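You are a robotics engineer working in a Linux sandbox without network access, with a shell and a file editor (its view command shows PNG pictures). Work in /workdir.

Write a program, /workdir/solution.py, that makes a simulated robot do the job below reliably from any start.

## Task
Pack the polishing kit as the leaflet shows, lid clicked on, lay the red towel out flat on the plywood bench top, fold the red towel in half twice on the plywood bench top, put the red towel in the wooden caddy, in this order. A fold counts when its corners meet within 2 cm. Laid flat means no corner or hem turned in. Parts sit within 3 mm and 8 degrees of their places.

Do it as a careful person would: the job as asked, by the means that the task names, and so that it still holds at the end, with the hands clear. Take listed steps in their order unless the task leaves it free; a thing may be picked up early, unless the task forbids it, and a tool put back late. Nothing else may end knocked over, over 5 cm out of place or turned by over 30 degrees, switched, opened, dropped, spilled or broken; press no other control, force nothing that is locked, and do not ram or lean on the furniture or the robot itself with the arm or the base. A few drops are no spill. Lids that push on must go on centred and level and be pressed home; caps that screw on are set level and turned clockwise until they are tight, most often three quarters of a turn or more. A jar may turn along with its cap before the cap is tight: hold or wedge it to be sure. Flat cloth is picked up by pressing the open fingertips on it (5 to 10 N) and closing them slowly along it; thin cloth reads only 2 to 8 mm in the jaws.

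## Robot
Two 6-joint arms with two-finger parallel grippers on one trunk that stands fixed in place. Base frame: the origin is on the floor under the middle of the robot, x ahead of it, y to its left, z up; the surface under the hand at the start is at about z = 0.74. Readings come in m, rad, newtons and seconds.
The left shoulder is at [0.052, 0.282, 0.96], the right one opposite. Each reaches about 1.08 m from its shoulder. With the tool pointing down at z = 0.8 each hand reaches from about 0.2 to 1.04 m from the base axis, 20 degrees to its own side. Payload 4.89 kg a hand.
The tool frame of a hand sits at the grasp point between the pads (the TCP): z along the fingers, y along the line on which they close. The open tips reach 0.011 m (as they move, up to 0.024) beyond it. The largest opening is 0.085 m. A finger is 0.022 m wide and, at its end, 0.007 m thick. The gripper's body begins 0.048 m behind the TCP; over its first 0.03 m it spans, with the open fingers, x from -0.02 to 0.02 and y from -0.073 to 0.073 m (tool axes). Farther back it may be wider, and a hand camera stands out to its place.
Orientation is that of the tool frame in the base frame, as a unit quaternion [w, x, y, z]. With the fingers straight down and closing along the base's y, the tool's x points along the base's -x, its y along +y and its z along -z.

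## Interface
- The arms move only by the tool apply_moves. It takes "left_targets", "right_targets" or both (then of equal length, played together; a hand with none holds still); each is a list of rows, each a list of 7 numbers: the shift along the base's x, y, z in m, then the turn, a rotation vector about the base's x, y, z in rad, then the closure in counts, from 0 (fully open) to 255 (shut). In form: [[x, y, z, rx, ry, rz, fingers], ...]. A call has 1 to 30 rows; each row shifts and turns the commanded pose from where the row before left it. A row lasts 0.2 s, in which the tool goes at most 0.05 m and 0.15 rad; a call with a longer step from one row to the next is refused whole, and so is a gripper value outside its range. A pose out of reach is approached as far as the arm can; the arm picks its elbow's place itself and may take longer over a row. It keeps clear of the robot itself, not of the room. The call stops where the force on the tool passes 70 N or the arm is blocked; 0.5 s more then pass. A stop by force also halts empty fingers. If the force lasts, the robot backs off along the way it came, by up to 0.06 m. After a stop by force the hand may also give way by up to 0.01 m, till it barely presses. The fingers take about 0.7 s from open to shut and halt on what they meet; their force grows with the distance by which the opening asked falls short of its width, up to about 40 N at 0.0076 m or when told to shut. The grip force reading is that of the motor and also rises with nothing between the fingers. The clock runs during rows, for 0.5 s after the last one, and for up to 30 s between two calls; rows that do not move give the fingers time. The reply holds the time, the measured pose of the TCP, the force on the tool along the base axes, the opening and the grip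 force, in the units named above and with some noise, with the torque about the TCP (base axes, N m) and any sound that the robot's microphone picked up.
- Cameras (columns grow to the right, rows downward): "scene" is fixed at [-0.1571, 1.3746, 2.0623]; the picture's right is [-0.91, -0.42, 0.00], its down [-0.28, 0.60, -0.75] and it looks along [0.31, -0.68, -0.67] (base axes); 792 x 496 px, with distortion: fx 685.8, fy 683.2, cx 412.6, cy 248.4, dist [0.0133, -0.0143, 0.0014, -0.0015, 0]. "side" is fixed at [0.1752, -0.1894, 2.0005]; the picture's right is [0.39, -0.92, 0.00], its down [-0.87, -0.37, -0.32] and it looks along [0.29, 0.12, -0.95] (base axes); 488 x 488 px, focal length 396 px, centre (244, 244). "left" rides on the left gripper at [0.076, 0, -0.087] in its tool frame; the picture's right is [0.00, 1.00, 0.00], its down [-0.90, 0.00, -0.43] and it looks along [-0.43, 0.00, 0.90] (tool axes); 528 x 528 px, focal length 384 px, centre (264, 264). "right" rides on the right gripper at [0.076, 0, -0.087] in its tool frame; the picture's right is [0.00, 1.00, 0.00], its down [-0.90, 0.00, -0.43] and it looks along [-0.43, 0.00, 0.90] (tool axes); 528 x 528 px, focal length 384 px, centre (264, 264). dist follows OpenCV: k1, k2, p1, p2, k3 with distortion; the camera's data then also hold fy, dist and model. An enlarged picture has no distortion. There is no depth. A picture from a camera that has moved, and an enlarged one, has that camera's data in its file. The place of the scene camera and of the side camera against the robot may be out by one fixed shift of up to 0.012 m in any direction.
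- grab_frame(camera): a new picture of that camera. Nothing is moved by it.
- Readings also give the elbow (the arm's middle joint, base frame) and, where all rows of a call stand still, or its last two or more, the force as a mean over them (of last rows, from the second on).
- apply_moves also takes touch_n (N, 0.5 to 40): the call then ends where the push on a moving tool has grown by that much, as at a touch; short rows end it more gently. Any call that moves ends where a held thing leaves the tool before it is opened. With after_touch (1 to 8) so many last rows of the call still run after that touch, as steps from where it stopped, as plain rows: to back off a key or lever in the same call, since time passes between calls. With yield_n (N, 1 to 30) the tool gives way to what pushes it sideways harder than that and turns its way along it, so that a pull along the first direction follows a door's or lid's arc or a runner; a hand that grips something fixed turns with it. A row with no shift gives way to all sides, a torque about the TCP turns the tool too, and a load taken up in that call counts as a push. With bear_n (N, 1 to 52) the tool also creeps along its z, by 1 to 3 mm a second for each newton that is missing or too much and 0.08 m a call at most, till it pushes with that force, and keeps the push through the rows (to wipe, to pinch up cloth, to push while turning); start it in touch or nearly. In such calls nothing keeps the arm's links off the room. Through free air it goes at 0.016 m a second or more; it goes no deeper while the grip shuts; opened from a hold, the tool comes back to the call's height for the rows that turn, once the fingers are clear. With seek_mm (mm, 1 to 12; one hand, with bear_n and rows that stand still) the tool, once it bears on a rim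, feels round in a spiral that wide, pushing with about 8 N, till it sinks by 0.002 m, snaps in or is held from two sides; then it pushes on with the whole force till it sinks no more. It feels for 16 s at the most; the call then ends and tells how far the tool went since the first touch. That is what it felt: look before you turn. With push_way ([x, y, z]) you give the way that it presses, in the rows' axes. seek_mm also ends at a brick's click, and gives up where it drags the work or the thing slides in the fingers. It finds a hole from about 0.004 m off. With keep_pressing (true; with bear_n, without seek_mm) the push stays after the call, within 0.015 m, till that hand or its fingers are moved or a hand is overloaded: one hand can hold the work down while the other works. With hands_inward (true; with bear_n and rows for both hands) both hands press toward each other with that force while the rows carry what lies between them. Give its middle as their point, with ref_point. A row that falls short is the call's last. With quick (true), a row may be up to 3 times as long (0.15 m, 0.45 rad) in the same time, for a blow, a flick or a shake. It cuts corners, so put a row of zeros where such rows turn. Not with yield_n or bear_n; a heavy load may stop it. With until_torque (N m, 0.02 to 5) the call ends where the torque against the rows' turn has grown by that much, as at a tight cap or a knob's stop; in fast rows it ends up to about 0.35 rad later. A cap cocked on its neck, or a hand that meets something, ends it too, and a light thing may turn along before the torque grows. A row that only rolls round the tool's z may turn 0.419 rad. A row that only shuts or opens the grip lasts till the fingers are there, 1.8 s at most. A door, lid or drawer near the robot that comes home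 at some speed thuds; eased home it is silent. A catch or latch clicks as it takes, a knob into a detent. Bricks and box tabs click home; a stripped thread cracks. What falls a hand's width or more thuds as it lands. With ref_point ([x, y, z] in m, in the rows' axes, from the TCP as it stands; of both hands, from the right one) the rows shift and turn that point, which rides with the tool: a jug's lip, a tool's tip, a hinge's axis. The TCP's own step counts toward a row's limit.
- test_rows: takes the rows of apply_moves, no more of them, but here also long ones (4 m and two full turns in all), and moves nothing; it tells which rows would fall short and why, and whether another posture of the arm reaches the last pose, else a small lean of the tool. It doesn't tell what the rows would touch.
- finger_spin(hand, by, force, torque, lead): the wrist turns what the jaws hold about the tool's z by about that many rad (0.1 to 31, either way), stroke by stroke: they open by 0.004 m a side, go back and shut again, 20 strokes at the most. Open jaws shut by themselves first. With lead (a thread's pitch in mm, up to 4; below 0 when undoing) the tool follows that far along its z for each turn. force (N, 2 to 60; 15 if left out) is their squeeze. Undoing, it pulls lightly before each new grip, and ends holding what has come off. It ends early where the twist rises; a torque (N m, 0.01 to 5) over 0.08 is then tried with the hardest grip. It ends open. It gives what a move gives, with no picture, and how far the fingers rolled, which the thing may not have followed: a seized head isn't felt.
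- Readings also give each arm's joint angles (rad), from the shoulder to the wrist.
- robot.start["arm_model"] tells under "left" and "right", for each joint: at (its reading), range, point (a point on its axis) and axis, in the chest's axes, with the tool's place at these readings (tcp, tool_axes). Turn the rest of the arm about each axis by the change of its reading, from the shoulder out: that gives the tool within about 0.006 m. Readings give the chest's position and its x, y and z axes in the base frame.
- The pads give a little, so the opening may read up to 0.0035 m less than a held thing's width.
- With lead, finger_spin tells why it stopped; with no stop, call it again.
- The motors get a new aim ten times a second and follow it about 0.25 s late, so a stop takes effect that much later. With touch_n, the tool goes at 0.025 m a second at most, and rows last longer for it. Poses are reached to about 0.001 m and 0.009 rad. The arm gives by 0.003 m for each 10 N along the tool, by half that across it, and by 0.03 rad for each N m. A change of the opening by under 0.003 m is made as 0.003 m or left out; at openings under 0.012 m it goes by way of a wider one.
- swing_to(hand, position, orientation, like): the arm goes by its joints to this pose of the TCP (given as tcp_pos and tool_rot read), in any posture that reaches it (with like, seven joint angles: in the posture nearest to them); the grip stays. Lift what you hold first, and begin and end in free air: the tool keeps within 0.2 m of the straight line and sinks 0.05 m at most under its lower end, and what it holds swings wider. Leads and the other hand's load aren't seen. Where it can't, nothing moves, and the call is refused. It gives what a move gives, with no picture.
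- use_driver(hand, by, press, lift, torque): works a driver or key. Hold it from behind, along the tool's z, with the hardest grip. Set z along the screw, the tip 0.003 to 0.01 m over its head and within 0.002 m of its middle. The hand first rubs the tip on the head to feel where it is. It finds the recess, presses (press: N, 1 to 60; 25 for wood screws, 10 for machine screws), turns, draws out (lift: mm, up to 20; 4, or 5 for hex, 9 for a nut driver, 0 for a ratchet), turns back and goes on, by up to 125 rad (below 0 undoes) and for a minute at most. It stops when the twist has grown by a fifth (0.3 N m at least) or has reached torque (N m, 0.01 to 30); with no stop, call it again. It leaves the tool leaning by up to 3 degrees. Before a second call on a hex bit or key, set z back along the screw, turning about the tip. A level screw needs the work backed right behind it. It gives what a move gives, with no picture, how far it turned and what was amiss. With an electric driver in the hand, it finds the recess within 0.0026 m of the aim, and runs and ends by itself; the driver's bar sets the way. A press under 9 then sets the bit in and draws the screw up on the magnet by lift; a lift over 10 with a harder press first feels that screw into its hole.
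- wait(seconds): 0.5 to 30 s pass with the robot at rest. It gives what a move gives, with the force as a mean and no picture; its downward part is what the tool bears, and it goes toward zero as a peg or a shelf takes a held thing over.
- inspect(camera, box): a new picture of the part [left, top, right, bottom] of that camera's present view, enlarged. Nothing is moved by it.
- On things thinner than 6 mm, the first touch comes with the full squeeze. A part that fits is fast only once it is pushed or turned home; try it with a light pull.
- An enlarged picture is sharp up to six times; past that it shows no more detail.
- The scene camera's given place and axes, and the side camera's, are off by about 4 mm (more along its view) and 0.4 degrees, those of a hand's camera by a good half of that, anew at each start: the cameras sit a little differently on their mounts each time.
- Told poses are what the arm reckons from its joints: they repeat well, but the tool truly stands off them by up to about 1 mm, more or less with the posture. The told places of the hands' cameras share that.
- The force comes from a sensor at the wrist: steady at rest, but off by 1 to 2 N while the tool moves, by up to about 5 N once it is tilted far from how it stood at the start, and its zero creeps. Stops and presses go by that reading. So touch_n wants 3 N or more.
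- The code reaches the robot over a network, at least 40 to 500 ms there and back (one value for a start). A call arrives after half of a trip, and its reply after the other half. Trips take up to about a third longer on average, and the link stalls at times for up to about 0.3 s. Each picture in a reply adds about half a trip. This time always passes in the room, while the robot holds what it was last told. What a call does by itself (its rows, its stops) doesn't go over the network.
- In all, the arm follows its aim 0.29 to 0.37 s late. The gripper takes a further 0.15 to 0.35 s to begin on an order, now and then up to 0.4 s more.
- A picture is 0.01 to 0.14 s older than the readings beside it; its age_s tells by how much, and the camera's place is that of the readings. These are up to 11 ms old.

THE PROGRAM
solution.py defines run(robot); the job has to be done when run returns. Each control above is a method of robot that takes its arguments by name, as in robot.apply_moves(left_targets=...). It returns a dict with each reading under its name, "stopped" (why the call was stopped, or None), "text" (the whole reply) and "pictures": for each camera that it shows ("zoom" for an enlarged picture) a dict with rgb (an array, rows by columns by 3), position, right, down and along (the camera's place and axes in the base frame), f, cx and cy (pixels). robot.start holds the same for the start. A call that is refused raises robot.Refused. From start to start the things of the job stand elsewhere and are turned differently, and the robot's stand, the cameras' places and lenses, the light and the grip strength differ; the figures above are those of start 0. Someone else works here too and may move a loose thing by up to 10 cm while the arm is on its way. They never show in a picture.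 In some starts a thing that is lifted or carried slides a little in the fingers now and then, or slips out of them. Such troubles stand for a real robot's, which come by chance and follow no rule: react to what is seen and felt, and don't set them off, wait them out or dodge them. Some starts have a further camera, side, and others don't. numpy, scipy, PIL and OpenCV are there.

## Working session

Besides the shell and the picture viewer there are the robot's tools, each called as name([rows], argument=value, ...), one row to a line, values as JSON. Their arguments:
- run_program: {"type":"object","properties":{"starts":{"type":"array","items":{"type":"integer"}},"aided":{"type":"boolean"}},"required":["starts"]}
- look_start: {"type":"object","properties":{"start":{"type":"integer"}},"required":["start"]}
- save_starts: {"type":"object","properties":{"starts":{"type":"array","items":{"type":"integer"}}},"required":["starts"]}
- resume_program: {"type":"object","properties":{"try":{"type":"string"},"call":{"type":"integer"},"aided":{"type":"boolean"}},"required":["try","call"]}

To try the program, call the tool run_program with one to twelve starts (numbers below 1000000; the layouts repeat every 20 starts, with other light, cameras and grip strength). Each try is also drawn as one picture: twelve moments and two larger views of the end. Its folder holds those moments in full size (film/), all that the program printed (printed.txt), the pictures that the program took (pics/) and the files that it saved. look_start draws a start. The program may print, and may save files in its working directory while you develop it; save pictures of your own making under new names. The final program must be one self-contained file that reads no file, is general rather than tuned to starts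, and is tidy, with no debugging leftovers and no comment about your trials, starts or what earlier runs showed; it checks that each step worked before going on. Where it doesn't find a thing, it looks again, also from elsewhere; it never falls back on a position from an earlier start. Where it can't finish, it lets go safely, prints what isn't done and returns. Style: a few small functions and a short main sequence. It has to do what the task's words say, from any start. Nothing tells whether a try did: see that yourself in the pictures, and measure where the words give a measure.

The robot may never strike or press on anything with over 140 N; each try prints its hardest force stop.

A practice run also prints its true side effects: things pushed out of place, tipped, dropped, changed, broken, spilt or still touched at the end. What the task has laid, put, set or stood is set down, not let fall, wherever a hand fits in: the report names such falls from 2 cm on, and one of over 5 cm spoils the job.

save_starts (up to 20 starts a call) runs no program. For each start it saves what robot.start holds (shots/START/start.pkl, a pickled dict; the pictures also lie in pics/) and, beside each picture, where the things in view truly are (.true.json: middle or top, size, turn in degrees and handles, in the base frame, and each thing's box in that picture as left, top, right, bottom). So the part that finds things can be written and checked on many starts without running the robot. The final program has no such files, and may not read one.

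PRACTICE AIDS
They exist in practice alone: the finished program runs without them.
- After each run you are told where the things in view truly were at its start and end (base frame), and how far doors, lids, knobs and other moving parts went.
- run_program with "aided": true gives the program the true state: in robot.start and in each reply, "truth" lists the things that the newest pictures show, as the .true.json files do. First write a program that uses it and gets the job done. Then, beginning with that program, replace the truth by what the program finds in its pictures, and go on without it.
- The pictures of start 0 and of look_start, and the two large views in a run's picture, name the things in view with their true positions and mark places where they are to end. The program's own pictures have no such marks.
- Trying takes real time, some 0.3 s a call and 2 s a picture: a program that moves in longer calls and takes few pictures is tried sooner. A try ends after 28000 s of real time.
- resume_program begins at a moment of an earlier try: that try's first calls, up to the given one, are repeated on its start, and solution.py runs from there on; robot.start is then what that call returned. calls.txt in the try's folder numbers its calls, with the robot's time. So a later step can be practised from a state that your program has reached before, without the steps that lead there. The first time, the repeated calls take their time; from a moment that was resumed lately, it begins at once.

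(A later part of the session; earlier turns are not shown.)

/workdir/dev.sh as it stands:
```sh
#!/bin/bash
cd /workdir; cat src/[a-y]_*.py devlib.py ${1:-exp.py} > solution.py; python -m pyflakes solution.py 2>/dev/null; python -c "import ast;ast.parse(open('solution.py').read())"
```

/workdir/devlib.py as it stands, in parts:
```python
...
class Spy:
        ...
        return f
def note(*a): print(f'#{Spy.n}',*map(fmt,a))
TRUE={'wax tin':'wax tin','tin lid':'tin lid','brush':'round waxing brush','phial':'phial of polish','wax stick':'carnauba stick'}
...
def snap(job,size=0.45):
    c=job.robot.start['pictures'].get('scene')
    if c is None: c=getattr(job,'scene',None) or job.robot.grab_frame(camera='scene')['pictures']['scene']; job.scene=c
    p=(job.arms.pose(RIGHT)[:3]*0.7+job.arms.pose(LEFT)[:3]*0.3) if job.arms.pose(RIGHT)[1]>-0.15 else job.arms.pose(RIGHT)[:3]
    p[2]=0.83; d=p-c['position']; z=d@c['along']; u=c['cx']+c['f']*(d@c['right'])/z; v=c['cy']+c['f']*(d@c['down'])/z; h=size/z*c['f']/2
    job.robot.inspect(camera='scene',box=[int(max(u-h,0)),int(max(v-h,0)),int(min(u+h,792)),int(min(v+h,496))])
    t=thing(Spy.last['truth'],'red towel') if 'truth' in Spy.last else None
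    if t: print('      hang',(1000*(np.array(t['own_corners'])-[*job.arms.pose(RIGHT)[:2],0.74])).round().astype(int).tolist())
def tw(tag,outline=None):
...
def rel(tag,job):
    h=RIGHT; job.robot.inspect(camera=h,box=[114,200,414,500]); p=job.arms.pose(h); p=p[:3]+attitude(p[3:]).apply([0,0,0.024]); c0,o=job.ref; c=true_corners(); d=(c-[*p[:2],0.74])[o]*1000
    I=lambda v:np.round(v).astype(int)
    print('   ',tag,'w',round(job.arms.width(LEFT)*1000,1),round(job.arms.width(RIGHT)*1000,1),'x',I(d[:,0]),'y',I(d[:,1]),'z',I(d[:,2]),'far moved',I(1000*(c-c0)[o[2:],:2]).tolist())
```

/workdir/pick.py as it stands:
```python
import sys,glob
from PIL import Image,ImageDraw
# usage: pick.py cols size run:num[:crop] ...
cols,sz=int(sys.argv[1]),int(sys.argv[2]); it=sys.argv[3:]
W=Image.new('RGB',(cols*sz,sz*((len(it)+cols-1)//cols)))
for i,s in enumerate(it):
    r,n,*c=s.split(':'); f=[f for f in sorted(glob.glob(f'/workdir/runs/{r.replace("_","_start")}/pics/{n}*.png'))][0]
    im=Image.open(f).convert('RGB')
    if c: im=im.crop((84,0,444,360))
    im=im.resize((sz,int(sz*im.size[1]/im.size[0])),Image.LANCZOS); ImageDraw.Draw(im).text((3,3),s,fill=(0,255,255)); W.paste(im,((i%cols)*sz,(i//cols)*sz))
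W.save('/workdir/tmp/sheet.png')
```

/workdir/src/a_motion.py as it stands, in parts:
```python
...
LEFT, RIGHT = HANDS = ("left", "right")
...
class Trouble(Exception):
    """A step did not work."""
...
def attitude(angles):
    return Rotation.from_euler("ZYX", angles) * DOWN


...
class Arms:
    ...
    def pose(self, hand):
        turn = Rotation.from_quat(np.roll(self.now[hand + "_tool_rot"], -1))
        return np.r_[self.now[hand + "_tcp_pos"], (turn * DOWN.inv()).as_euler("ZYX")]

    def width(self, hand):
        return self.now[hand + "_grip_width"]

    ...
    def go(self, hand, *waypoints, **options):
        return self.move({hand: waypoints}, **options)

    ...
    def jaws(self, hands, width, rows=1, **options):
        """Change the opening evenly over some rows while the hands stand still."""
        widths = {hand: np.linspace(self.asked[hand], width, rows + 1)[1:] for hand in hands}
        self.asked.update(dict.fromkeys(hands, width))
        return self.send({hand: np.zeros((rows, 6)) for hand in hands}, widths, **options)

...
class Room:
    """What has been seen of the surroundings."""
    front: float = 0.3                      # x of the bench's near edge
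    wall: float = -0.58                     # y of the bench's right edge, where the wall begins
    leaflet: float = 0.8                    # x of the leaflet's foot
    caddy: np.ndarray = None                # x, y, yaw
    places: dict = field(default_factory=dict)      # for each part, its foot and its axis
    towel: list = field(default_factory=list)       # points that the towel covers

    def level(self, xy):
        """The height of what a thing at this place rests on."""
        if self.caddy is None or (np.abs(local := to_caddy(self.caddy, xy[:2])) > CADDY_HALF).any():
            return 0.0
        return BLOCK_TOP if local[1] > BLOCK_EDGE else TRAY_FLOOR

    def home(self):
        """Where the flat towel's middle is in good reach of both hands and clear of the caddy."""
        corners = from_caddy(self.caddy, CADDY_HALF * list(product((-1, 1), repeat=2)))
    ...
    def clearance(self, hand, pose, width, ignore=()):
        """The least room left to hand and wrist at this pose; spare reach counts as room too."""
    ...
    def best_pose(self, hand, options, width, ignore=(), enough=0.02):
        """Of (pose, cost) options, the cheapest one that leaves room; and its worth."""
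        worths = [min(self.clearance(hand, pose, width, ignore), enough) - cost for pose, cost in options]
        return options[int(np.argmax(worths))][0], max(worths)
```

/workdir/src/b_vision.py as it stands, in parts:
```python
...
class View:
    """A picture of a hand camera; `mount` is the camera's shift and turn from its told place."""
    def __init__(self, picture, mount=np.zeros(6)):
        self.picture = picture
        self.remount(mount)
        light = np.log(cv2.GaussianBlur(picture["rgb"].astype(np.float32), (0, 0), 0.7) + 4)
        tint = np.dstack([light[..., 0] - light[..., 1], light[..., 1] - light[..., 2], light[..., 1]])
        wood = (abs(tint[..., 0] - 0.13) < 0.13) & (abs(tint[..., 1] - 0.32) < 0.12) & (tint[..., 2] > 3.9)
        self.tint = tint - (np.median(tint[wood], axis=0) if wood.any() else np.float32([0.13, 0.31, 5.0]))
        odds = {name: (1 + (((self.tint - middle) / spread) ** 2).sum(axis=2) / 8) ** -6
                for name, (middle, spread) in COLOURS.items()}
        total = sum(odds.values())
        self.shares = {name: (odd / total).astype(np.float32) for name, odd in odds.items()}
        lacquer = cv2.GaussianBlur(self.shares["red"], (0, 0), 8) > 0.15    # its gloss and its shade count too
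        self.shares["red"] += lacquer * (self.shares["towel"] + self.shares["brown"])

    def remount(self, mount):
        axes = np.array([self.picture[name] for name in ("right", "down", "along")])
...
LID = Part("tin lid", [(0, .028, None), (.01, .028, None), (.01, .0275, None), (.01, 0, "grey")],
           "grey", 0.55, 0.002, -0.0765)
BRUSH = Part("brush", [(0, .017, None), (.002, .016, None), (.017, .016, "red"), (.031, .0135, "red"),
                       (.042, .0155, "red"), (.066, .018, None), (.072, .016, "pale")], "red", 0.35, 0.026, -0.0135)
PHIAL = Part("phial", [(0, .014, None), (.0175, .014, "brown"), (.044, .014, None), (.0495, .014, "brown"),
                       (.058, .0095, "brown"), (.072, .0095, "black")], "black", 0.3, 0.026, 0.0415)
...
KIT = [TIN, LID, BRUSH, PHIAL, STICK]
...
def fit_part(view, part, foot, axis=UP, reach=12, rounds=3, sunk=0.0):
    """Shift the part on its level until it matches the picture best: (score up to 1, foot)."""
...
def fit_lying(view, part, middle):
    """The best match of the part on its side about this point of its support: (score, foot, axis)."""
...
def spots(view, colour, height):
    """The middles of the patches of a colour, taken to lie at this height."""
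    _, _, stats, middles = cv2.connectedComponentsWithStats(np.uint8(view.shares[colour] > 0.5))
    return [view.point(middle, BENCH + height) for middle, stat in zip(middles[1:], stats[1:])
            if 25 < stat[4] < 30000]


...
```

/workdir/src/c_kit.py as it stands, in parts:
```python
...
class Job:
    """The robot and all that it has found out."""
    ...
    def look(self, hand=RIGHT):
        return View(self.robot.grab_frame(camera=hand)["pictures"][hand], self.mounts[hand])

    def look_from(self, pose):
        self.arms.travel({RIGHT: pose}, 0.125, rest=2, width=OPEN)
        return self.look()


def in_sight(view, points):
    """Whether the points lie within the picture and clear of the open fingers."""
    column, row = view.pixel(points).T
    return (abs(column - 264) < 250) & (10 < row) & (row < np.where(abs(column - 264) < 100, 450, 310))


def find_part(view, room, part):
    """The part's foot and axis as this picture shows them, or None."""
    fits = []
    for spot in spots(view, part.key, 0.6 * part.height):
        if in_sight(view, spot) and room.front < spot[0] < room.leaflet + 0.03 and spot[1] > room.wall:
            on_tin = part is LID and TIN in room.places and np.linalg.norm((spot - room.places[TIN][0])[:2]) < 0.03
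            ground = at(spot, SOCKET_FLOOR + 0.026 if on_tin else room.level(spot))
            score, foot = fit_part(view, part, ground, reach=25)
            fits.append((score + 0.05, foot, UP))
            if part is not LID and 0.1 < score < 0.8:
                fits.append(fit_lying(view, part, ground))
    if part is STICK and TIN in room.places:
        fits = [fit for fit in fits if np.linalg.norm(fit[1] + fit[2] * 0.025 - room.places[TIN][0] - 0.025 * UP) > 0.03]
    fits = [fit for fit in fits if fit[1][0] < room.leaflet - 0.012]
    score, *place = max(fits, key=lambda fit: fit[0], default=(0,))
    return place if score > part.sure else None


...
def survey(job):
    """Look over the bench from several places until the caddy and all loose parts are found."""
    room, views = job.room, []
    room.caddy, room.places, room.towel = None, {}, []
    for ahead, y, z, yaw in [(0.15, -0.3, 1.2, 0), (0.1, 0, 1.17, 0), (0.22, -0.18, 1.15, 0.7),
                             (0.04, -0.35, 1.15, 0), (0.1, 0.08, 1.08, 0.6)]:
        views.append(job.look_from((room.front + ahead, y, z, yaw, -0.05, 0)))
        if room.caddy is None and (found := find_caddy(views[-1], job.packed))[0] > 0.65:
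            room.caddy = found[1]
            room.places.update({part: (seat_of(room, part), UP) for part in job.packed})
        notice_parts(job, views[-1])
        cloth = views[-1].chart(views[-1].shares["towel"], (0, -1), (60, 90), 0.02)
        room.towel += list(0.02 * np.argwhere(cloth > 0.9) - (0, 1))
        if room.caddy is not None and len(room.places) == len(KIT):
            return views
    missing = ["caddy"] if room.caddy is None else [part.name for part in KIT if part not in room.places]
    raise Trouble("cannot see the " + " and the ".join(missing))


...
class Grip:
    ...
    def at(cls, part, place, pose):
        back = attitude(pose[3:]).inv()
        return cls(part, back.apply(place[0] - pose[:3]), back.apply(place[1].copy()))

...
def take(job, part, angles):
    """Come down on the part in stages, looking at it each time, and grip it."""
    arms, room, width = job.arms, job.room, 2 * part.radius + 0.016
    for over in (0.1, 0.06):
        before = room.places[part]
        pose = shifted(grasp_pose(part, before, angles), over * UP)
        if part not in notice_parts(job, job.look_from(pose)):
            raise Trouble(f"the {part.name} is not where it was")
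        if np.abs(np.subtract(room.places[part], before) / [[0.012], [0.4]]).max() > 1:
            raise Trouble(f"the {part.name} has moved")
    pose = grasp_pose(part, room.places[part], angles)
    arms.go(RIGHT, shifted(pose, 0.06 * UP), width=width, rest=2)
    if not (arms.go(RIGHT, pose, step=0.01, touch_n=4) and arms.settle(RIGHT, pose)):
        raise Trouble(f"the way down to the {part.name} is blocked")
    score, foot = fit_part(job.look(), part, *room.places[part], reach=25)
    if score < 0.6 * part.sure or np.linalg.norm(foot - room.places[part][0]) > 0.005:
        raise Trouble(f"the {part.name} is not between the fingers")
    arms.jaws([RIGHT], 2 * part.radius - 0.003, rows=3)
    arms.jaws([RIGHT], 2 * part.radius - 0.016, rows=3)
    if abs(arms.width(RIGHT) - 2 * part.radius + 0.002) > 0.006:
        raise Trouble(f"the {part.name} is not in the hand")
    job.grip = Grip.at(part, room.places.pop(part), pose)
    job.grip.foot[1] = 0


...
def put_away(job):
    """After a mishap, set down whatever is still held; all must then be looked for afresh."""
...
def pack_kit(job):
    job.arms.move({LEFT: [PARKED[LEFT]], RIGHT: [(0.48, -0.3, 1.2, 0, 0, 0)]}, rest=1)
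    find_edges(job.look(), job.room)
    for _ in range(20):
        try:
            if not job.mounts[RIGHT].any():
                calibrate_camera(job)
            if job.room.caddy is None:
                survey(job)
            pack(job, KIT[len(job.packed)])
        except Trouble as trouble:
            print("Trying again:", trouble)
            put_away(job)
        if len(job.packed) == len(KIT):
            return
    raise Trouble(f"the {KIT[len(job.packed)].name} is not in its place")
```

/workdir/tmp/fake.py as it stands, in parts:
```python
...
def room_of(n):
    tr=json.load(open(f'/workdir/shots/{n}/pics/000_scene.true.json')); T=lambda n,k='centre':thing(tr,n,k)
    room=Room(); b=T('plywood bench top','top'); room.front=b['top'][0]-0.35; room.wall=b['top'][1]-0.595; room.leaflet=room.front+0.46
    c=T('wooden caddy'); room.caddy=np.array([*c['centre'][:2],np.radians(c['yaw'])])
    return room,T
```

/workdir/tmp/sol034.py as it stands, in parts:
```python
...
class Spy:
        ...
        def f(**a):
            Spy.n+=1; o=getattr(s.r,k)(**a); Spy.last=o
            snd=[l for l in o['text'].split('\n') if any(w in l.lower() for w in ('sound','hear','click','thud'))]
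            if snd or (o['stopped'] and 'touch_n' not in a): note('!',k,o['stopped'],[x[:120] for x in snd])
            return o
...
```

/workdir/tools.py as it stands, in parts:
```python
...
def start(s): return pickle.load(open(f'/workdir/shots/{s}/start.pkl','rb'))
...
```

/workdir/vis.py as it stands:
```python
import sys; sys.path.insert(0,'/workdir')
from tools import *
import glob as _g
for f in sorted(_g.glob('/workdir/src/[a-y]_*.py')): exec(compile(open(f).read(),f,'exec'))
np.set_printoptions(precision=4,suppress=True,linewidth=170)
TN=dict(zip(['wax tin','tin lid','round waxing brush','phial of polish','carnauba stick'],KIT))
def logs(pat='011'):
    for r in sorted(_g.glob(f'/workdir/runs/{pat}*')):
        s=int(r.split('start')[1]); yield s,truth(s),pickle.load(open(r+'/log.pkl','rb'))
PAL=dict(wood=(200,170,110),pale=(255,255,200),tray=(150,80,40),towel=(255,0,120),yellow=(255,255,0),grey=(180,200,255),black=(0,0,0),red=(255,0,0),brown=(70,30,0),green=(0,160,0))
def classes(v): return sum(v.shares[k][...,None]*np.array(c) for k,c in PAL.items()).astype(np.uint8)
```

View /workdir/tmp/sheet.png

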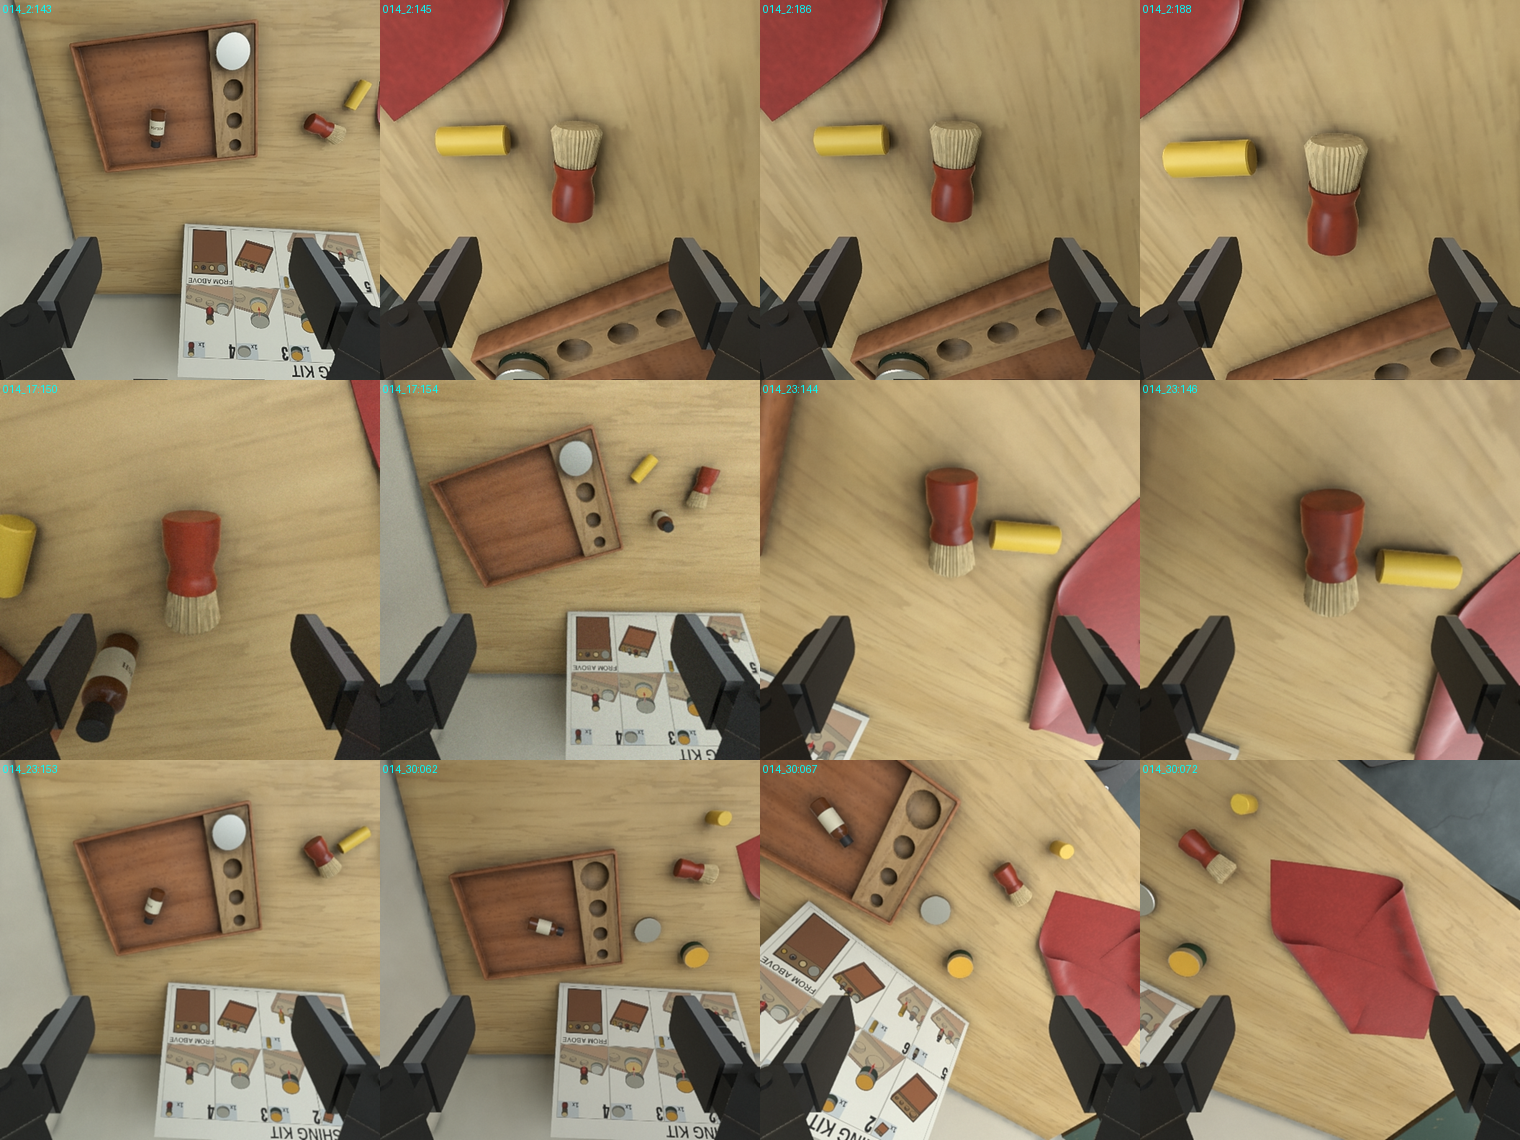

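```bash
cd /workdir; cat >> vis.py <<'E'
def load(f):
    if ':' in f:
        r,n=f.split(':'); f=sorted(_g.glob(f'/workdir/runs/{r.replace("_","_start")}/pics/{n}*.png'))[0]
    d=json.load(open(f[:-4]+'.json')); d={k:(np.array(v) if isinstance(v,list) else v) for k,v in d.items()}; d['rgb']=cv2.imread(f)[...,::-1].copy(); return d
import json
E
cat > tmp/ly.py <<'E'
from vis import *
from tmp.fake import room_of
ims=[]
for n,part in [('014_2:143',BRUSH),('014_2:145',BRUSH),('014_2:188',BRUSH),('014_2:208',BRUSH),('014_17:150',BRUSH),('014_23:146',BRUSH),('014_30:062',PHIAL),('014_30:067',PHIAL),('014_2:143',PHIAL),('014_23:153',PHIAL)]:
    v=View(load(n)); room=room_of(int(n[4:].split(':')[0]))[0]; print(n,part.name)
    for spot in spots(v,part.key,0.6*part.height):
        if in_sight(v,spot):
            g=at(spot,room.level(spot)); a=fit_part(v,part,g,reach=25); b=fit_lying(v,part,g)
            if max(a[0],b[0])>0.05: print('   ',spot[:2].round(3),'up %.2f'%a[0],'lying %.2f'%b[0],b[1].round(3),b[2].round(2))
    ims.append(cv2.resize(classes(v),(300,300)))
cv2.imwrite('tmp/sheet.png',np.vstack([np.hstack(ims[:5]),np.hstack(ims[5:])])[...,::-1])
E
./py tmp/ly.py
```

```text
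014_2:143 brush
    [ 0.657 -0.064] up 0.28 lying 0.48 [ 0.657 -0.07   0.757] [0.39 0.92 0.  ]
014_2:145 brush
    [0.665 0.052] up 0.06 lying 0.07 [0.649 0.062 0.757] [ 0.92 -0.38  0.  ]
    [ 0.666 -0.053] up 0.06 lying 0.58 [ 0.654 -0.079  0.757] [0.43 0.9  0.  ]
014_2:188 brush
    [0.663 0.049] up 0.07 lying 0.08 [0.646 0.061 0.757] [ 0.89 -0.46  0.  ]
    [ 0.667 -0.05 ] up 0.14 lying 0.55 [ 0.654 -0.079  0.757] [0.43 0.9  0.  ]
014_2:208 brush
    [ 0.726 -0.046] up 0.42 lying 0.53 [ 0.749 -0.08   0.757] [-0.52  0.85  0.  ]
014_17:150 brush
    [ 0.606 -0.049] up 0.08 lying 0.48 [ 0.596 -0.047  0.757] [ 0.98 -0.21  0.  ]
    [ 0.653 -0.1  ] up 0.14 lying 0.29 [ 0.626 -0.03   0.757] [ 0.1 -1.   0. ]
014_23:146 brush
    [ 0.635 -0.082] up 0.20 lying 0.43 [ 0.632 -0.083  0.757] [0.74 0.67 0.  ]
    [0.614 0.005] up 0.01 lying 0.19 [0.609 0.042 0.757] [-0.46 -0.89  0.  ]
014_30:062 phial
    [ 0.514 -0.567] up 0.04 lying 0.08 [ 0.55  -0.499  0.754] [-0.2  -0.98  0.  ]
    [ 0.645 -0.319] up 0.15 lying 0.14 [ 0.615 -0.373  0.759] [0.64 0.76 0.  ]
    [ 0.696 -0.235] up 0.06 lying 0.12 [ 0.707 -0.284  0.781] [0.67 0.74 0.  ]
    [ 1.08  -0.263] up 0.13 lying 0.13 [ 1.052 -0.284  0.754] [0.01 1.   0.  ]
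    [ 1.072 -0.118] up 0.05 lying 0.12 [ 1.036 -0.072  0.754] [ 0.23 -0.97  0.  ]
014_30:067 phial
    [ 0.336 -0.062] up 0.10 lying 0.08 [ 0.389 -0.08   0.754] [-1.   -0.02  0.  ]
    [ 0.648 -0.317] up 0.08 lying 0.14 [ 0.647 -0.278  0.759] [-0.12 -0.99  0.  ]
    [ 0.698 -0.233] up 0.09 lying 0.11 [ 0.712 -0.282  0.781] [0.34 0.94 0.  ]
    [ 0.891 -0.291] up 0.01 lying 0.05 [ 0.884 -0.234  0.754] [ 0.43 -0.9   0.  ]
    [ 0.827 -0.157] up 0.10 lying 0.02 [ 0.866 -0.123  0.754] [-0.2  -0.98  0.  ]
    [ 0.895 -0.246] up 0.04 lying 0.05 [ 0.887 -0.233  0.754] [ 0.39 -0.92  0.  ]
    [ 0.865 -0.033] up 0.07 lying 0.16 [ 0.818 -0.013  0.754] [ 0.99 -0.13  0.  ]
    [0.874 0.048] up 0.09 lying 0.17 [ 0.854 -0.005  0.754] [0.01 1.   0.  ]
    [0.95  0.011] up 0.11 lying 0.05 [ 0.998 -0.008  0.754] [-0.12  0.99  0.  ]
    [0.951 0.038] up 0.10 lying 0.06 [1.022 0.076 0.754] [-0.66 -0.75  0.  ]
    [0.96  0.132] up 0.07 lying 0.04 [0.907 0.163 0.754] [ 0.96 -0.3   0.  ]
    [1.019 0.116] up 0.07 lying 0.08 [1.033 0.092 0.754] [-0.83 -0.56  0.  ]
014_2:143 phial
    [ 0.536 -0.252] up 0.01 lying 0.08 [ 0.504 -0.284  0.781] [0.97 0.26 0.  ]
    [ 0.529 -0.2  ] up 0.01 lying 0.05 [ 0.567 -0.15   0.781] [-0.66 -0.75  0.  ]
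    [ 0.69  -0.364] up 0.22 lying 0.32 [ 0.631 -0.359  0.759] [ 0.99 -0.13  0.  ]
    [ 0.694 -0.216] up 0.08 lying 0.09 [ 0.691 -0.205  0.781] [ 0.31 -0.95  0.  ]
    [ 1.126 -0.367] up 0.11 lying 0.06 [ 1.196 -0.372  0.754] [-0.86  0.52  0.  ]
    [ 1.184 -0.249] up 0.13 lying 0.11 [ 1.151 -0.27   0.754] [0.06 1.   0.  ]
014_23:153 phial
    [ 0.622 -0.257] up 0.02 lying 0.11 [ 0.589 -0.29   0.781] [0.97 0.26 0.  ]
    [ 0.772 -0.378] up 0.15 lying 0.30 [ 0.718 -0.358  0.759] [ 0.94 -0.34  0.  ]
    [ 1.057 -0.256] up 0.06 lying 0.04 [ 1.101 -0.31   0.754] [-0.44  0.9   0.  ]
    [ 1.227 -0.296] up 0.12 lying 0.12 [ 1.196 -0.317  0.754] [0.06 1.   0.  ]
    [ 1.224 -0.15 ] up 0.04 lying 0.11 [ 1.177 -0.099  0.754] [ 0.35 -0.94  0.  ]
```

View /workdir/tmp/sheet.png

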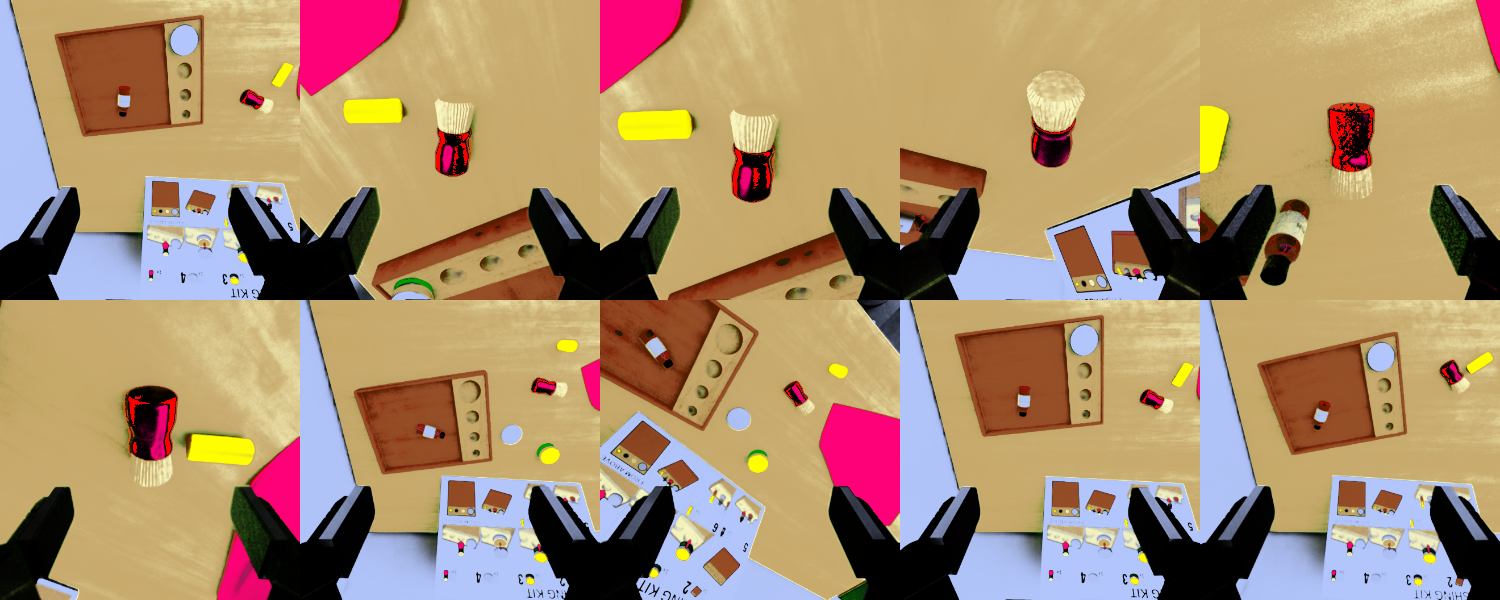

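```bash
cd /workdir; python - <<'E'
p='src/b_vision.py'; s=open(p).read()
s=s.replace('''        self.shares["red"] += lacquer * (self.shares["towel"] + self.shares["brown"])
''','''        self.shares["red"] += lacquer * (self.shares["towel"] + self.shares["brown"])
        self.shares["pale"] += self.shares["grey"]
''')
open(p,'w').write(s)
p='src/c_kit.py'; s=open(p).read()
s=s.replace("if part is not LID and 0.1 < score < 0.8:","if part is not LID and score < 0.8:")
s=s.replace('''            return views
    missing = ["caddy"] if room.caddy is None else [part.name for part in KIT if part not in room.places]
    raise Trouble("cannot see the " + " and the ".join(missing))
''','''            break
    if room.caddy is None:
        raise Trouble("cannot see the caddy")
    for part in KIT[len(job.packed):][:1]:
        if part not in room.places:
            raise Trouble(f"cannot see the {part.name}")
    return views
''')
s=s.replace('''    score, foot = fit_part(job.look(), part, *room.places[part], reach=25)
    if score < 0.6 * part.sure or np.linalg.norm(foot - room.places[part][0]) > 0.005:
        raise''','''    score, foot = fit_part(job.look(), part, *room.places[part], reach=25)
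    note("between", part, float(score), attitude(pose[3:]).inv().apply(foot - room.places[part][0]))  #D
    if score < 0.6 * part.sure or np.linalg.norm(foot - room.places[part][0]) > 0.008:
        raise''')
open(p,'w').write(s)
s=open('devlib.py').read()
s=s.replace("def note(*a): print(f'#{Spy.n}',*map(fmt,a))","""import builtins
def log(*a):
    with open('log.txt','a') as f: builtins.print(*a,file=f)
def print(*a): log(f'#{Spy.n}',*a); builtins.print(f'#{Spy.n}',*a)
def note(*a): log(f'#{Spy.n}',*map(fmt,a))""")
s=s.replace("print('      hang'","log('      hang'").replace("print('   ',tag","log('   ',tag")
open('devlib.py','w').write(s)
E
./py tmp/ly.py | grep -A9 phial | grep -E "phial|lying 0.[2-9]"
cat > exp_drop.py <<'E'
real_carry=carry; DROPPED=set()
def carry(job,goal):
    part=job.grip.part
    if part in DROPPED: return real_carry(job,goal)
    DROPPED.add(part); arms=job.arms; go=arms.go
    def cut(hand,*w,**o):
        k=int(RNG.integers(1,len(w))); last=w[k-1].copy()
        if part.height>0.04: last[4]+=RNG.choice([-0.4,0.45]); last[2]+=0.012
        else: last[2]+=0.008
        go(hand,*w[:k-1],last,**o); arms.jaws([RIGHT],arms.width(RIGHT)+0.02,rows=2); job.grip=None
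        note('DROP',part,k,len(w)); return False
    arms.go=cut
    try: real_carry(job,goal)
    finally: del arms.go
def begin(job): pass
def run(robot):
    global RNG
    RNG=np.random.default_rng(int(robot.start['right_tcp_pos'][0]*1e4)+int(robot.start['pictures']['right']['rgb'].sum()))
    job=Job(Spy(robot))
    try: pack_kit(job)
    except Trouble as t: print('FAILED',t)
E
sed -i 's/for _ in range(20):/for _ in range(30):/' src/c_kit.py; ./dev.sh exp_drop.py
```

```text
014_30:062 phial
    [ 0.645 -0.319] up 0.15 lying 0.33 [ 0.651 -0.383  0.759] [-0.04  1.    0.  ]
014_30:067 phial
    [ 0.648 -0.317] up 0.08 lying 0.30 [ 0.667 -0.371  0.759] [-0.83  0.56  0.  ]
    [ 0.891 -0.291] up 0.01 lying 0.22 [ 0.883 -0.36   0.754] [-0.04  1.    0.  ]
    [ 0.827 -0.157] up 0.10 lying 0.20 [ 0.818 -0.139  0.754] [-0.03 -1.    0.  ]
    [ 0.895 -0.246] up 0.04 lying 0.24 [ 0.877 -0.187  0.754] [-0.08 -1.    0.  ]
014_2:143 phial
    [ 0.58  -0.562] up 0.04 lying 0.20 [ 0.621 -0.573  0.754] [-0.75 -0.66  0.  ]
    [ 0.536 -0.252] up 0.01 lying 0.22 [ 0.542 -0.213  0.781] [-0.67 -0.74  0.  ]
    [ 0.529 -0.2  ] up 0.01 lying 0.22 [ 0.569 -0.249  0.781] [-0.64  0.77  0.  ]
    [ 0.69  -0.364] up 0.22 lying 0.57 [ 0.632 -0.357  0.759] [ 0.99 -0.17  0.  ]
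014_23:153 phial
    [ 0.622 -0.257] up 0.02 lying 0.22 [ 0.577 -0.22   0.781] [ 0.79 -0.61  0.  ]
    [ 0.772 -0.378] up 0.15 lying 0.54 [ 0.719 -0.357  0.759] [ 0.93 -0.37  0.  ]
```

```bash
cd /workdir; python - <<'E'
p='src/c_kit.py'; s=open(p).read()
s=s.replace('''    for ahead, y, z, yaw in [(0.15, -0.3, 1.2, 0), (0.1, 0, 1.17, 0), (0.22, -0.18, 1.15, 0.7),
                             (0.04, -0.35, 1.15, 0), (0.1, 0.08, 1.08, 0.6)]:
        views.append(job.look_from((room.front + ahead, y, z, yaw, -0.05, 0)))
''','''    for ahead, y, z, yaw in [(0.15, -0.3, 1.2, 0), (0.1, 0, 1.17, 0), (0.22, -0.18, 1.15, 0.7),
                             (0.04, -0.35, 1.15, 0), (0.1, 0.08, 1.08, 0.6)]:
        views.append(job.look_from((room.front + ahead, y, z, yaw + 0.15 * (room.setbacks % 3), -0.05, 0)))
''')
s=s.replace('''            print("Trying again:", trouble)
            put_away(job)
''','''            print("Trying again:", trouble)
            job.room.setbacks += 1
            put_away(job)
''')
open(p,'w').write(s)
p='src/a_motion.py'; s=open(p).read()
s=s.replace('''    towel: list = field(default_factory=list)       # points that the towel covers
''','''    towel: list = field(default_factory=list)       # points that the towel covers
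    setbacks: int = 0                       # after each one, the hand looks and reaches a little differently
''')
s=s.replace('''        worths = [min(self.clearance(hand, pose, width, ignore), enough) - cost for pose, cost in options]
        return options[int(np.argmax(worths))][0], max(worths)
''','''        worths = [min(self.clearance(hand, pose, width, ignore), enough) - cost for pose, cost in options]
        best = np.argmax([worth + 0.002 * np.sin(self.setbacks * (pose[3] + 1))
                          for worth, (pose, _) in zip(worths, options)])
        return options[best][0], worths[best]
''')
open(p,'w').write(s)
E
./dev.sh exp_drop.py
```

```text
(no output)
```

run_program(starts=[21,22,25,26], aided=true)

```text
start 21: the program ran to its end; ended at 1253 s after 585 calls; force stops 0; side effects: none; picture: runs/048_start21/film.png
truly, at the start (base frame, m): wooden caddy middle [0.749, -0.358, 0.755], turned -2.0 degrees; wax tin middle [0.777, -0.127, 0.755], turned -88.0 degrees; round waxing brush middle [0.739, -0.043, 0.776], turned 24.0 degrees; phial of polish middle [0.56, -0.261, 0.776], turned -47.0 degrees; carnauba stick middle [0.521, -0.15, 0.765], turned 50.0 degrees; tin lid middle [0.668, -0.132, 0.745], turned -139.0 degrees; red towel middle [0.634, 0.195, 0.744], its own corners [[0.594, 0.166, 0.742], [0.493, 0.013, 0.741], [0.634, 0.237, 0.742], [0.787, 0.369, 0.741]], 68% lying open; plywood bench top top [0.79, -0.035, 0.74], turned -90.0 degrees; wooden caddy top [0.748, -0.395, 0.745], turned -2.0 degrees
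truly, at the end (base frame, m): wooden caddy middle [0.773, -0.468, 0.755], turned 16.0 degrees; wax tin middle [0.668, -0.384, 0.774], turned -46.0 degrees; round waxing brush middle [0.739, -0.043, 0.776], turned 24.0 degrees; phial of polish middle [0.56, -0.261, 0.776], turned -47.0 degrees; carnauba stick middle [0.521, -0.15, 0.765], turned 50.0 degrees; tin lid middle [0.668, -0.132, 0.745], turned -139.0 degrees; red towel middle [0.634, 0.195, 0.744], its own corners [[0.594, 0.166, 0.742], [0.493, 0.013, 0.741], [0.634, 0.237, 0.742], [0.787, 0.369, 0.741]], 68% lying open; plywood bench top top [0.79, -0.035, 0.74], turned -90.0 degrees; wooden caddy top [0.783, -0.504, 0.745], turned 16.0 degrees; leaflet middle [1.002, -0.188, 0.873], turned -87.0 degrees
#23 Trying again: the wax tin slipped out
#41 Trying again: the wax tin is not in the hand
#59 Trying again: the wax tin is not in the hand
#77 Trying again: the wax tin is not in the hand
#95 Trying again: the wax tin is not in the hand
#114 Trying again: the wax tin is not in the hand
#152 Trying again: the wax tin is not in the hand
#173 Trying again: the wax tin is not in the hand
#191 Trying again: the wax tin is not in the hand
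#209 Trying again: the wax tin is not in the hand
#227 Trying again: the wax tin is not in the hand
#248 Trying again: the wax tin is not in the hand
#269 Trying again: the wax tin is not in the hand
#287 Trying again: the wax tin is not in the hand
#305 Trying again: the wax tin is not in the hand
#326 Trying again: the wax tin is not in the hand
#344 Trying again: the wax tin is not in the hand
#365 Trying again: the wax tin is not in the hand
#386 Trying again: the wax tin is not in the hand
#407 Trying again: the wax tin is not in the hand
#427 Trying again: the wax tin is not in the hand
#445 Trying again: the wax tin is not in the hand
#463 Trying again: the wax tin is not in the hand
#481 Trying again: the wax tin is not in the hand
#500 Trying again: the wax tin is not in the hand
#521 Trying again: the wax tin is not in the hand
#542 Trying again: the wax tin is not in the hand
#562 Trying again: the wax tin is not in the hand
#583 Trying again: the wax tin is not in the hand
#585 FAILED the wax tin is not in its place

start 22: the program ran to its end; ended at 677 s after 325 calls; force stops 0; side effects: none; picture: runs/048_start22/film.png
truly, at the start (base frame, m): wooden caddy middle [0.619, -0.336, 0.755], turned 6.0 degrees; wax tin middle [0.819, 0.041, 0.755], turned 124.0 degrees; round waxing brush middle [0.794, -0.154, 0.776], turned 0.0 degrees; phial of polish middle [0.518, -0.114, 0.776], turned -86.0 degrees; carnauba stick middle [0.698, 0.013, 0.765], turned -165.0 degrees; tin lid middle [0.837, -0.061, 0.745], turned -80.0 degrees; red towel middle [0.689, 0.226, 0.744], its own corners [[0.65, 0.197, 0.742], [0.552, 0.041, 0.741], [0.688, 0.268, 0.742], [0.838, 0.403, 0.741]], 68% lying open; plywood bench top top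 [0.79, 0.015, 0.74], turned -90.0 degrees; wooden caddy top [0.623, -0.373, 0.745], turned 6.0 degrees
truly, at the end (base frame, m): wooden caddy middle [0.586, -0.329, 0.755], turned 9.0 degrees; wax tin middle [0.493, -0.231, 0.767], turned 41.0 degrees; round waxing brush middle [0.552, -0.241, 0.78], turned -7.0 degrees; phial of polish middle [0.518, -0.114, 0.776], turned -86.0 degrees; carnauba stick middle [0.698, 0.013, 0.765], turned -165.0 degrees; tin lid middle [0.493, -0.231, 0.779], turned -80.0 degrees; red towel middle [0.689, 0.226, 0.744], its own corners [[0.65, 0.197, 0.742], [0.552, 0.041, 0.741], [0.688, 0.268, 0.742], [0.838, 0.403, 0.741]], 68% lying open; plywood bench top top [0.79, 0.015, 0.74], turned -90.0 degrees; wooden caddy top [0.592, -0.366, 0.745], turned 9.0 degrees
#26 Trying again: the wax tin slipped out
#72 Trying again: the tin lid slipped out
#113 Trying again: the brush slipped out
#121 Trying again: the brush has moved
#131 Trying again: the way down to the brush is blocked
#141 Trying again: the way down to the brush is blocked
#151 Trying again: the way down to the brush is blocked
#161 Trying again: the way down to the brush is blocked
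#169 Trying again: the brush has moved
#175 Trying again: the brush has moved
#185 Trying again: the way down to the brush is blocked
#191 Trying again: the brush has moved
#201 Trying again: the way down to the brush is blocked
#211 Trying again: the way down to the brush is blocked
#219 Trying again: the brush has moved
#229 Trying again: the way down to the brush is blocked
#235 Trying again: the brush has moved
#243 Trying again: the brush has moved
#249 Trying again: the brush has moved
#255 Trying again: the brush has moved
#265 Trying again: the way down to the brush is blocked
#275 Trying again: the way down to the brush is blocked
#285 Trying again: the way down to the brush is blocked
#295 Trying again: the way down to the brush is blocked
#301 Trying again: the brush has moved
#311 Trying again: the way down to the brush is blocked
#317 Trying again: the brush has moved
#323 Trying again: the brush has moved
#325 FAILED the brush is not in its place

start 25: the program ran to its end; ended at 749 s after 321 calls; force stops 0; side effects: none; picture: runs/048_start25/film.png
truly, at the start (base frame, m): wooden caddy middle [0.76, -0.482, 0.755], turned 88.0 degrees; wax tin middle [0.897, -0.293, 0.755], turned 104.0 degrees; round waxing brush middle [0.717, -0.243, 0.776], turned -179.0 degrees; phial of polish middle [0.826, -0.101, 0.776], turned -154.0 degrees; carnauba stick middle [0.705, -0.17, 0.765], turned -142.0 degrees; tin lid middle [0.85, -0.202, 0.745], turned -47.0 degrees; red towel middle [0.768, 0.095, 0.744], its own corners [[0.722, 0.076, 0.742], [0.589, -0.051, 0.741], [0.777, 0.136, 0.742], [0.955, 0.231, 0.741]], 68% lying open; plywood bench top top [0.89, -0.135, 0.74], turned -90.0 degrees; wooden caddy top [0.797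, -0.484, 0.745], turned 88.0 degrees
truly, at the end (base frame, m): wooden caddy middle [0.762, -0.48, 0.755], turned 87.0 degrees; wax tin middle [0.647, -0.551, 0.767], turned -72.0 degrees; round waxing brush middle [0.717, -0.243, 0.776], turned -179.0 degrees; phial of polish middle [0.826, -0.101, 0.776], turned -154.0 degrees; carnauba stick middle [0.705, -0.17, 0.765], turned -142.0 degrees; tin lid middle [0.653, -0.542, 0.787], turned 122.0 degrees; red towel middle [0.768, 0.095, 0.744], its own corners [[0.722, 0.076, 0.742], [0.589, -0.051, 0.741], [0.777, 0.136, 0.742], [0.955, 0.231, 0.741]], 68% lying open; plywood bench top top [0.89, -0.135, 0.74], turned -90.0 degrees; wooden caddy top [0.799, -0.481, 0.745], turned 87.0 degrees
#24 Trying again: the wax tin slipped out
#30 Trying again: the wax tin has moved
#36 Trying again: the wax tin has moved
#42 Trying again: the wax tin has moved
#53 Trying again: the wax tin is not between the fingers
#59 Trying again: the wax tin has moved
#70 Trying again: the wax tin is not between the fingers
#81 Trying again: the wax tin is not between the fingers
#87 Trying again: the wax tin has moved
#93 Trying again: the wax tin has moved
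#105 Trying again: the wax tin is not between the fingers
#111 Trying again: the wax tin has moved
#117 Trying again: the wax tin has moved
#128 Trying again: the wax tin is not between the fingers
#134 Trying again: the wax tin has moved
#140 Trying again: the wax tin has moved
#154 Trying again: the wax tin is not between the fingers
#160 Trying again: the wax tin has moved
#171 Trying again: the wax tin is not between the fingers
#182 Trying again: the wax tin is not between the fingers
#188 Trying again: the wax tin has moved
#199 Trying again: the wax tin is not between the fingers
#205 Trying again: the wax tin has moved
#211 Trying again: the wax tin has moved
#217 Trying again: the wax tin has moved
#228 Trying again: the wax tin is not between the fingers
#289 Trying again: the tin lid slipped out
#319 Trying again: the tin lid does not sit in its place
#321 FAILED the tin lid is not in its place

start 26: the program ran to its end; ended at 748 s after 391 calls; force stops 0; side effects: none; picture: runs/048_start26/film.png
truly, at the start (base frame, m): wooden caddy middle [0.752, -0.422, 0.755], turned 88.0 degrees; wax tin middle [0.884, -0.216, 0.755], turned -97.0 degrees; round waxing brush middle [0.691, -0.214, 0.776], turned 116.0 degrees; phial of polish middle [0.752, -0.241, 0.776], turned -125.0 degrees; carnauba stick middle [0.701, -0.108, 0.765], turned 82.0 degrees; tin lid middle [0.851, -0.098, 0.745], turned 179.0 degrees; red towel middle [0.776, 0.108, 0.744], its own corners [[0.745, 0.07, 0.742], [0.684, -0.102, 0.745], [0.766, 0.148, 0.742], [0.882, 0.313, 0.741]], 68% lying open; plywood bench top top [0.89, -0.085, 0.74], turned -90.0 degrees; wooden caddy top [0.789, -0.424, 0.745], turned 88.0 degrees
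truly, at the end (base frame, m): wooden caddy middle [0.751, -0.422, 0.755], turned 87.0 degrees; wax tin middle [0.636, -0.494, 0.767], turned -143.0 degrees; round waxing brush middle [0.691, -0.214, 0.776], turned 116.0 degrees; phial of polish middle [0.752, -0.241, 0.776], turned -125.0 degrees; carnauba stick middle [0.701, -0.108, 0.765], turned 82.0 degrees; tin lid middle [0.678, -0.496, 0.768], turned -179.0 degrees; red towel middle [0.776, 0.108, 0.744], its own corners [[0.745, 0.07, 0.742], [0.684, -0.102, 0.745], [0.766, 0.148, 0.742], [0.882, 0.313, 0.741]], 68% lying open; plywood bench top top [0.89, -0.085, 0.74], turned -90.0 degrees; wooden caddy top [0.788, -0.424, 0.745], turned 87.0 degrees
#23 Trying again: the wax tin slipped out
#65 Trying again: the tin lid slipped out
#77 Trying again: cannot see the tin lid
#89 Trying again: cannot see the tin lid
#101 Trying again: cannot see the tin lid
#113 Trying again: cannot see the tin lid
#125 Trying again: cannot see the tin lid
#137 Trying again: cannot see the tin lid
#149 Trying again: cannot see the tin lid
#161 Trying again: cannot see the tin lid
#173 Trying again: cannot see the tin lid
#185 Trying again: cannot see the tin lid
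#197 Trying again: cannot see the tin lid
#209 Trying again: cannot see the tin lid
#221 Trying again: cannot see the tin lid
#233 Trying again: cannot see the tin lid
#245 Trying again: cannot see the tin lid
#257 Trying again: cannot see the tin lid
#269 Trying again: cannot see the tin lid
#281 Trying again: cannot see the tin lid
#293 Trying again: cannot see the tin lid
#305 Trying again: cannot see the tin lid
#317 Trying again: cannot see the tin lid
#329 Trying again: cannot see the tin lid
#341 Trying again: cannot see the tin lid
#353 Trying again: cannot see the tin lid
#365 Trying again: cannot see the tin lid
#377 Trying again: cannot see the tin lid
#389 Trying again: cannot see the tin lid
#391 FAILED the tin lid is not in its place
```

```bash
cd /workdir; for s in 21 22 25 26; do echo == $s; grep -vE "Trying|between" runs/048_start$s/log.txt | cut -c1-150| head -9; done; cat > tmp/near.py <<'E'
import sys,glob,subprocess
# near.py cols size run:call ... -> picture nearest after the given call number (by calls.txt order)
def pic(r,c,k=0):
    d=f'/workdir/runs/{r.replace("_","_start")}'; calls=[l.split() for l in open(d+'/calls.txt') if l[0].isdigit()]
    n=sum(1 for x in calls if int(x[0])<c and x[-1] in('grab_frame','inspect'))
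    fs=[f for f in sorted(glob.glob(d+'/pics/*.png')) if not f.split('/')[-1].startswith('000')]
    return r+':'+fs[min(n+k,len(fs)-1)].split('/')[-1][:3]
it=[]
for s in sys.argv[3:]:
    r,c,*k=s.split(':'); it+=[pic(r,int(c),int(j)) for j in (k[0].split(',') if k else [0])]
subprocess.run(['python','/workdir/pick.py',*sys.argv[1:3],*it])
E
python tmp/near.py 4 380 048_21:24:0,2,3,4 048_22:122:0,1,2 048_25:25:0,1 048_25:315:0 048_26:66:0,2
```

```text
== 21
#23 DROP wax tin 10 14
#29 top wax tin 0.011
#47 top wax tin 0.010
#65 top wax tin 0.011
#83 top wax tin 0.011
#101 top wax tin 0.008
#114 ! apply_moves stopped in row 2 (right hand): the held thing left the tool; the commanded pose is now the measured one []
#120 top wax tin 0.009
#132 ! apply_moves stopped in row 1 (right hand): the held thing left the tool; the commanded pose is now the measured one []
== 22
#26 DROP wax tin 20 30
#48 down wax tin 0.005
#49 seek wax tin [0.5 1.  4.9]
#72 DROP tin lid 6 27
#91 ! apply_moves stopped in row 12 (right hand): the force on the tool changed by as much as was asked; the commanded pose now lies on the row's line
#113 DROP brush 15 18
#117 stand brush [ 0.6  -0.21  0.78] [-0.2  -0.98  0.  ] -0.002 [ 0.59 -0.24  0.79  1.37 -0.    0.  ]
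#125 stand brush [ 0.6  -0.21  0.78] [-0.21 -0.98  0.  ] -0.002 [ 0.59 -0.24  0.79 -1.78 -0.    0.  ]
#135 stand brush [ 0.6  -0.21  0.78] [-0.25 -0.97  0.  ] -0.001 [ 0.59 -0.24  0.79 -1.82 -0.    0.  ]
== 25
#24 DROP wax tin 24 27
#246 aside [-0.2  0.   1.4] [ 0.67 -0.3   0.78  1.    0.2   0.  ]
#264 inhand wax tin 0.894 [ 0.5  1.8 -0.1] true [ 2.7 -0.3  1. ] [31.]
#268 down wax tin 0.013
#269 ! apply_moves stopped in row 2 (right hand): it sank and bears again, or is held from two sides; the commanded pose is now the measured one []
#269 seek wax tin [ 2.9 -0.5  1.1]
#289 DROP tin lid 26 30
#309 down tin lid 0.008
#310 seek tin lid [1.2 0.6 7.6]
== 26
#23 DROP wax tin 13 28
#65 DROP tin lid 32 34
#391 FAILED the tin lid is not in its place
```

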